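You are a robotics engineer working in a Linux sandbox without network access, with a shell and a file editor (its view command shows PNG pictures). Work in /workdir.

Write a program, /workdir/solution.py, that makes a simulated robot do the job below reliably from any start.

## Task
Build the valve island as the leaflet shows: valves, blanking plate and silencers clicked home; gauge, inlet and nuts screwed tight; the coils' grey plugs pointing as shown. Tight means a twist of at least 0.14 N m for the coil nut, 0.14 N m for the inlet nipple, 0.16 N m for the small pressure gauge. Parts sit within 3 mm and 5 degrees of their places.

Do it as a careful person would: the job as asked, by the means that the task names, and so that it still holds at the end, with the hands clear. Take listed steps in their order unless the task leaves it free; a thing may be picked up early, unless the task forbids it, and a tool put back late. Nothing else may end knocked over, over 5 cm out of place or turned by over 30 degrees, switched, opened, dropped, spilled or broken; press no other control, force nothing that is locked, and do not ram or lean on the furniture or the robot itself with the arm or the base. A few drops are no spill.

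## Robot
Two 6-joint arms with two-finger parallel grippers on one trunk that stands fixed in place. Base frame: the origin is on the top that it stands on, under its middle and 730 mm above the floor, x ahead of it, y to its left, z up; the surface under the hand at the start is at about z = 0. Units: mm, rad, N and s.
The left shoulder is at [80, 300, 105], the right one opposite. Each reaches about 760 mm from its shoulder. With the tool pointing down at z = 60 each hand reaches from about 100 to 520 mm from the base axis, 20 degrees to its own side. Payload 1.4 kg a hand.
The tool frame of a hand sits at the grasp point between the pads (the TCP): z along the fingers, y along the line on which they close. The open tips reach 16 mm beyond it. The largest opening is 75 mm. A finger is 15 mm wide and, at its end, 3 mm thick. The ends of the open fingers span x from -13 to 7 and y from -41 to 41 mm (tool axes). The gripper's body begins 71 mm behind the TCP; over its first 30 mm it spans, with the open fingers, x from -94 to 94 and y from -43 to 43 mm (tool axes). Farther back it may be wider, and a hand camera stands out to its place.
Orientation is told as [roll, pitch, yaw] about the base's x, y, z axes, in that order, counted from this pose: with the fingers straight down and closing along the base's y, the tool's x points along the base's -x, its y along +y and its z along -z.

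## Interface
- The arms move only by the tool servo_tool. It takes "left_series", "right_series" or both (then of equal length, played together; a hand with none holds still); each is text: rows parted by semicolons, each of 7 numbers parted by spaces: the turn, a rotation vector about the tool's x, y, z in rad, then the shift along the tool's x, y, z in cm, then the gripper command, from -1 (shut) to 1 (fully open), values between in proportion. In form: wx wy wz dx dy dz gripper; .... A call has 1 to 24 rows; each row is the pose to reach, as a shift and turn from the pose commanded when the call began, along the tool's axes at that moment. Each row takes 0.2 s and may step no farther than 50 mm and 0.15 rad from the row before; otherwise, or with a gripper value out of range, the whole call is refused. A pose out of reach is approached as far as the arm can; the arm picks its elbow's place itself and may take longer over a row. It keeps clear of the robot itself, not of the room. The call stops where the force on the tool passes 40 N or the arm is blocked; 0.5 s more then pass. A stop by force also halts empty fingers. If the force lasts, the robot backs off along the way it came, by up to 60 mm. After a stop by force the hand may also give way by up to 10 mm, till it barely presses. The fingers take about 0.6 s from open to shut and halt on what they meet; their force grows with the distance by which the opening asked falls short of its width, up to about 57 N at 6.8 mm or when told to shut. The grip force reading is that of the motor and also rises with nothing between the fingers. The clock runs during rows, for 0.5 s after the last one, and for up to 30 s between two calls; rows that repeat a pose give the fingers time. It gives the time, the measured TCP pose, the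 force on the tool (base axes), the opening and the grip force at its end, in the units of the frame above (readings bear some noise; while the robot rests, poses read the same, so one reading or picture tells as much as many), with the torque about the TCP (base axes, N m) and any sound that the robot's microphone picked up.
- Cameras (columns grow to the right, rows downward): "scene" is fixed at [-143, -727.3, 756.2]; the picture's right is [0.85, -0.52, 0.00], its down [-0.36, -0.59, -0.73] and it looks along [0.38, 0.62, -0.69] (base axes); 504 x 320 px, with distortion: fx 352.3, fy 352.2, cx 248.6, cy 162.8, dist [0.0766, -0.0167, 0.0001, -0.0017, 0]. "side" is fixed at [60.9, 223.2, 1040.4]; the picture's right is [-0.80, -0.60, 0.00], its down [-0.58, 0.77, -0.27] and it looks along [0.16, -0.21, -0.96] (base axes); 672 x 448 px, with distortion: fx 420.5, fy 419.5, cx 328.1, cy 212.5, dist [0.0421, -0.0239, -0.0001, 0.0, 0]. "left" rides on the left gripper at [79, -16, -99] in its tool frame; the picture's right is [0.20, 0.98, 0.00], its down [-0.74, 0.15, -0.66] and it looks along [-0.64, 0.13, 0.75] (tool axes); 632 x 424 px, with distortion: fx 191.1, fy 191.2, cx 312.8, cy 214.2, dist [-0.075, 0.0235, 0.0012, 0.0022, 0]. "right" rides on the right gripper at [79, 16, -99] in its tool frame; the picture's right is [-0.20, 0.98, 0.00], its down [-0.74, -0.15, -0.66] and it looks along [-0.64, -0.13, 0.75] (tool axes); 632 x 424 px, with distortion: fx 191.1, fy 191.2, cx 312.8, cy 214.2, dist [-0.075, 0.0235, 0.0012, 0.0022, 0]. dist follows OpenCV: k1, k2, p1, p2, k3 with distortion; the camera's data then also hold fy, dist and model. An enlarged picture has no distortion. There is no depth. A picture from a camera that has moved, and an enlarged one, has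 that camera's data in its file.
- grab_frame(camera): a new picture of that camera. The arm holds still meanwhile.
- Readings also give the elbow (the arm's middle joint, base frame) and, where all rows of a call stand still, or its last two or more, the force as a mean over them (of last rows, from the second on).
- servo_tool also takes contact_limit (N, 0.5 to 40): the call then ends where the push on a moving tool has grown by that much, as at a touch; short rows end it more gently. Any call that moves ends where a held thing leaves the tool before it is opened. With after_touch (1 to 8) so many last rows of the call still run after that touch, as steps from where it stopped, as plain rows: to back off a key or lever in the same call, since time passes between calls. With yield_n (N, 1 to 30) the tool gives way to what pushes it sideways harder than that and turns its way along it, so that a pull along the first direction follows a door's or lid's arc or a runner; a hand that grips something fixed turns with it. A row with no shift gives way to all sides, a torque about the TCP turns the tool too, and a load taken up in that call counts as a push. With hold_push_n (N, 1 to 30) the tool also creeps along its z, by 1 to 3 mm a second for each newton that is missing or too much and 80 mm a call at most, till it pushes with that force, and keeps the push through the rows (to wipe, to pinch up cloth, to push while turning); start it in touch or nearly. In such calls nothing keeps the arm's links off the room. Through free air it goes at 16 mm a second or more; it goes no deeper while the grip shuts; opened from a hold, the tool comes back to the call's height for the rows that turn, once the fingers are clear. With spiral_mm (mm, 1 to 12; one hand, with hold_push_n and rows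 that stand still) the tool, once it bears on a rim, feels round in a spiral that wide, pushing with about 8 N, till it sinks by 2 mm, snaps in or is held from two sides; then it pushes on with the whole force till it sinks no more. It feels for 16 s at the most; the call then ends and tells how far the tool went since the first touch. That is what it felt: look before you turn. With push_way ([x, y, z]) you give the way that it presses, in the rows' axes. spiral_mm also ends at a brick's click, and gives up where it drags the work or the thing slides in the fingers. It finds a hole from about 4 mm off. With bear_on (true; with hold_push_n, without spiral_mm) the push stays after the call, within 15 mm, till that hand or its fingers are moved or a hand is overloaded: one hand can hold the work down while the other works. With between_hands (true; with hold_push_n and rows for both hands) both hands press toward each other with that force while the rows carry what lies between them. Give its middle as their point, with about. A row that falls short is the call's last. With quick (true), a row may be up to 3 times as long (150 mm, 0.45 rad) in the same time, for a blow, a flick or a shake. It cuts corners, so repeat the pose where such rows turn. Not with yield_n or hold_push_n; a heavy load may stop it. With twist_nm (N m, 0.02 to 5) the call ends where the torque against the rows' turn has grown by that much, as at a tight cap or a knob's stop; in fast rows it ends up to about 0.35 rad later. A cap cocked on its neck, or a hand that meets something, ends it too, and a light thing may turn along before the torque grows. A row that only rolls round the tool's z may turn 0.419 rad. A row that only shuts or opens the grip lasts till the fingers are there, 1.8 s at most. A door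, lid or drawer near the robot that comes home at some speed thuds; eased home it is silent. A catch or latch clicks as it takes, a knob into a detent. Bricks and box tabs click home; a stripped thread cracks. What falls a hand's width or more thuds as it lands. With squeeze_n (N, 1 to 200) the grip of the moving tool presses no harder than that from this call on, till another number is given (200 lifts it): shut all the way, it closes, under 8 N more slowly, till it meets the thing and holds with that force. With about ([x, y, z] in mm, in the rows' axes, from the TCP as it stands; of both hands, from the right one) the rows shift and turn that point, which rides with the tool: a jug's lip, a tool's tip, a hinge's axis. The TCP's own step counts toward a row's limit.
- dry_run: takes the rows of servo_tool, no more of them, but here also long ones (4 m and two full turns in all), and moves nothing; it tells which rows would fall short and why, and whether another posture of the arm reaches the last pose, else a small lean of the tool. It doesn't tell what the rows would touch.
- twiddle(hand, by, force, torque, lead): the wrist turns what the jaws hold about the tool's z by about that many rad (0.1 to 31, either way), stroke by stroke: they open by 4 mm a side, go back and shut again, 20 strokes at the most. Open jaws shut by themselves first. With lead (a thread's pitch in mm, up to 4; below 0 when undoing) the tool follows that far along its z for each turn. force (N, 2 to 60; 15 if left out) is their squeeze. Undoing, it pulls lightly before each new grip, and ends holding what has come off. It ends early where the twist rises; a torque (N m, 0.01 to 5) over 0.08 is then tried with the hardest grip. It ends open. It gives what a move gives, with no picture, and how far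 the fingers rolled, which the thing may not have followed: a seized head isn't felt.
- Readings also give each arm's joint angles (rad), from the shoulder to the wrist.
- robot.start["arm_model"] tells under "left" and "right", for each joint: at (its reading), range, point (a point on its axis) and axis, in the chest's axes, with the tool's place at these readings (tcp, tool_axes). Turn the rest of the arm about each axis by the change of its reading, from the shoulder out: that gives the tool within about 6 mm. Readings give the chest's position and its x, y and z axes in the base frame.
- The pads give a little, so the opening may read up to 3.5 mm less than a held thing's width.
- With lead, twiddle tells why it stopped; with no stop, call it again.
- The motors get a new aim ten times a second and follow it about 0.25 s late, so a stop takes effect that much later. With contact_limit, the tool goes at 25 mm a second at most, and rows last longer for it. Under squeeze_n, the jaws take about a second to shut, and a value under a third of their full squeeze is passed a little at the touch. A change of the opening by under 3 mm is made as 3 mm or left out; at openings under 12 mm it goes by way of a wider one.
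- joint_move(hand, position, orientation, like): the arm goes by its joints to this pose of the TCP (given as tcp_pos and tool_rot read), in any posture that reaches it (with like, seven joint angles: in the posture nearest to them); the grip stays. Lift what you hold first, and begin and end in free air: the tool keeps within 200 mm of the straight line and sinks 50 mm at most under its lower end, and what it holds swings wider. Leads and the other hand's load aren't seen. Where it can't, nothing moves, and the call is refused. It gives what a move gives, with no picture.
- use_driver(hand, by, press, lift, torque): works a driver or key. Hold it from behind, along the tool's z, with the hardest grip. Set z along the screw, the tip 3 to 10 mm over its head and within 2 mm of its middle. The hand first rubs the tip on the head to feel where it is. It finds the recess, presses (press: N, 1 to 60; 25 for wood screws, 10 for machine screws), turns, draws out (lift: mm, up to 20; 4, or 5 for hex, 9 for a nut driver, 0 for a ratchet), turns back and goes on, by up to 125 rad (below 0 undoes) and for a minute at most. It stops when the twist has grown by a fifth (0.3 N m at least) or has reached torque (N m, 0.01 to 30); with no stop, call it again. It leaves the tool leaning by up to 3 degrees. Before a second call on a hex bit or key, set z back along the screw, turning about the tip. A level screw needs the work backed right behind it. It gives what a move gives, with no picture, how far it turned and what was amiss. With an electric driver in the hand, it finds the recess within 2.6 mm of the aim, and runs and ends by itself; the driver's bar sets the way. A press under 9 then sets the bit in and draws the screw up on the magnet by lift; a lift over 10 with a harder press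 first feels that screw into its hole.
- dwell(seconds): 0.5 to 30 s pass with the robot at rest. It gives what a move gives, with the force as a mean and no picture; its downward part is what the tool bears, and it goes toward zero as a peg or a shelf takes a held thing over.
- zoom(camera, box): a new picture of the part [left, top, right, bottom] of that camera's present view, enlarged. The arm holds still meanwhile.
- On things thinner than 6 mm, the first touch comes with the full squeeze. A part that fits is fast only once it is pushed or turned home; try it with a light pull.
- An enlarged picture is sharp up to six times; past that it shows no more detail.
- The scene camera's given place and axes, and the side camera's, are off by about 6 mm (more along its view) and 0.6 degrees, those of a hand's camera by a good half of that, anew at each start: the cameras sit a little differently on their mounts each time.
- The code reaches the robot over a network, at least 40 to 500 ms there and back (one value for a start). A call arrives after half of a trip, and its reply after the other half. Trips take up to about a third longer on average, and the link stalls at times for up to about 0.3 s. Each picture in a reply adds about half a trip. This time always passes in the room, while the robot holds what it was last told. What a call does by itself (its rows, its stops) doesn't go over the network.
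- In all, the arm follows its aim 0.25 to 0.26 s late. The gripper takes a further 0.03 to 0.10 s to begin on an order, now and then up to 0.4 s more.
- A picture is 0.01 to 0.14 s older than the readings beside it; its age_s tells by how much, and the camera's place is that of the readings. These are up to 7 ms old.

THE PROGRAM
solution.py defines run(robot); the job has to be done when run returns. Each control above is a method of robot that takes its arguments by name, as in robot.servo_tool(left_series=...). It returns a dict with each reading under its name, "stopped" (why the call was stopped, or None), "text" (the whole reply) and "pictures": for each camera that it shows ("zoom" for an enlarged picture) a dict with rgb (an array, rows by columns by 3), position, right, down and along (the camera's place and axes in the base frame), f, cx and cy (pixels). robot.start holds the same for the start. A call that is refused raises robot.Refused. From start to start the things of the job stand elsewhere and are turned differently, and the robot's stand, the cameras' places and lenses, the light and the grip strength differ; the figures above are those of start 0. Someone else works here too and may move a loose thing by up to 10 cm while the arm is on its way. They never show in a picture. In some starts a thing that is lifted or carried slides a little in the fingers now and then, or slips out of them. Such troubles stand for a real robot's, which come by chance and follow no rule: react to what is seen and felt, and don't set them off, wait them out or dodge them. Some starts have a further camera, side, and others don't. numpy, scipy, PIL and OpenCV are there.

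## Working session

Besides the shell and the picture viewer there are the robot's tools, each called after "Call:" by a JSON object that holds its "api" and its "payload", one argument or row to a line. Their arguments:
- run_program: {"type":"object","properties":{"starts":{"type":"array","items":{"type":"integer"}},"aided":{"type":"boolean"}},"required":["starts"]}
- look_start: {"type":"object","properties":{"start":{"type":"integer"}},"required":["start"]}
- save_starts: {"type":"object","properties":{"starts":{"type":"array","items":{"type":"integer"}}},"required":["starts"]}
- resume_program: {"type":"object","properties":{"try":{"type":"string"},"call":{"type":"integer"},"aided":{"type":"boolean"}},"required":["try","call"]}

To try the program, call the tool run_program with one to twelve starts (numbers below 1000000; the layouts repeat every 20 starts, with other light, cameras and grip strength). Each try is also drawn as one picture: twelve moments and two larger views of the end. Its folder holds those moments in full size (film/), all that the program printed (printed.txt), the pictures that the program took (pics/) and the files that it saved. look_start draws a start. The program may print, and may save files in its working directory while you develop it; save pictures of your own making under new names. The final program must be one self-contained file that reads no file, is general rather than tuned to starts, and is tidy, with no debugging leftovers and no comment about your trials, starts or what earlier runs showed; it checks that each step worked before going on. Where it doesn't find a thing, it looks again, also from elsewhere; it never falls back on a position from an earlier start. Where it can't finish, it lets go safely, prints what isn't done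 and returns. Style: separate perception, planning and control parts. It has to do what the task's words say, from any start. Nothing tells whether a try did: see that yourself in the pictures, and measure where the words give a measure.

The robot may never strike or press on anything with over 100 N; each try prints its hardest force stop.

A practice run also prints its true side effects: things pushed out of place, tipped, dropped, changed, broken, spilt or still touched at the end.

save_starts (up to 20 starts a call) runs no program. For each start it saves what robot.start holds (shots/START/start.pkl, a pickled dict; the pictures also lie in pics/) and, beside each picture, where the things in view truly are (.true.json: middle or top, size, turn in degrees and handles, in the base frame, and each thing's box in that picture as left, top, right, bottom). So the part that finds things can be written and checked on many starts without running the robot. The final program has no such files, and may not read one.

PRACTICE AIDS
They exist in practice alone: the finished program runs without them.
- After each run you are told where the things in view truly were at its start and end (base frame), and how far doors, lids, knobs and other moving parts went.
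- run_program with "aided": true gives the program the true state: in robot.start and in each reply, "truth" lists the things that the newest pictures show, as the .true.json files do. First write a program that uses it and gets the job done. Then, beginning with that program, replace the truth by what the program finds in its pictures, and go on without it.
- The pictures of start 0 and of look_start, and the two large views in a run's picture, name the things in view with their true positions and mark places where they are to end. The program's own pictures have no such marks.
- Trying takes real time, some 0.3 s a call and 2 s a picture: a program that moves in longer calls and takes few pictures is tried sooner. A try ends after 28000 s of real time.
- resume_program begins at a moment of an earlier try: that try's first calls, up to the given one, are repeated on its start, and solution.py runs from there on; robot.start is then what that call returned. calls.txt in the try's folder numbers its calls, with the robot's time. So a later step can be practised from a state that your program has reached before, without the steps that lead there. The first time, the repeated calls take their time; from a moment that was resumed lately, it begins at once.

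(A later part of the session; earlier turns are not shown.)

View /workdir/runs/058_start147/film.png

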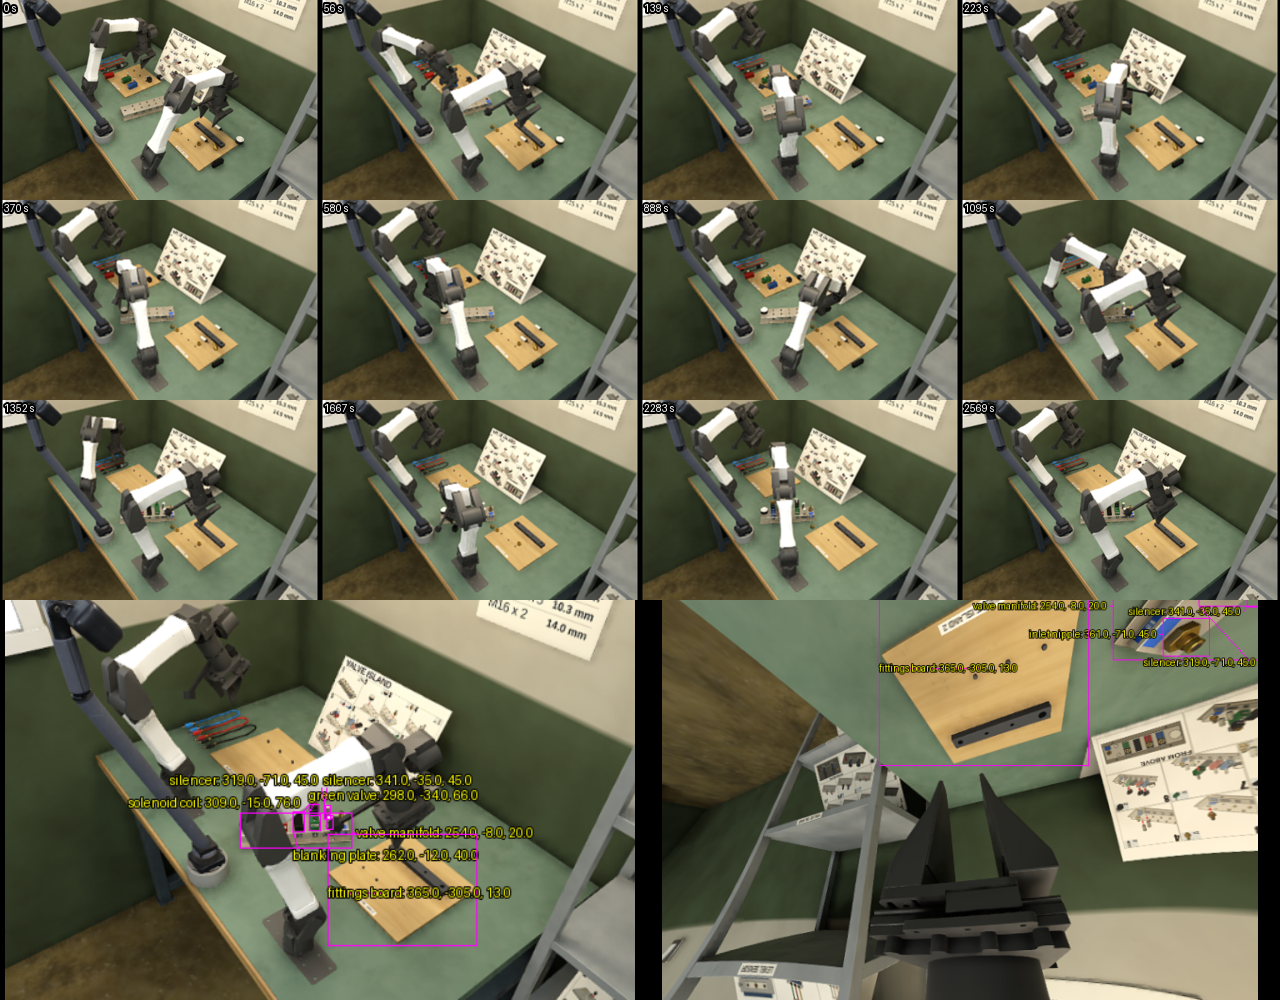

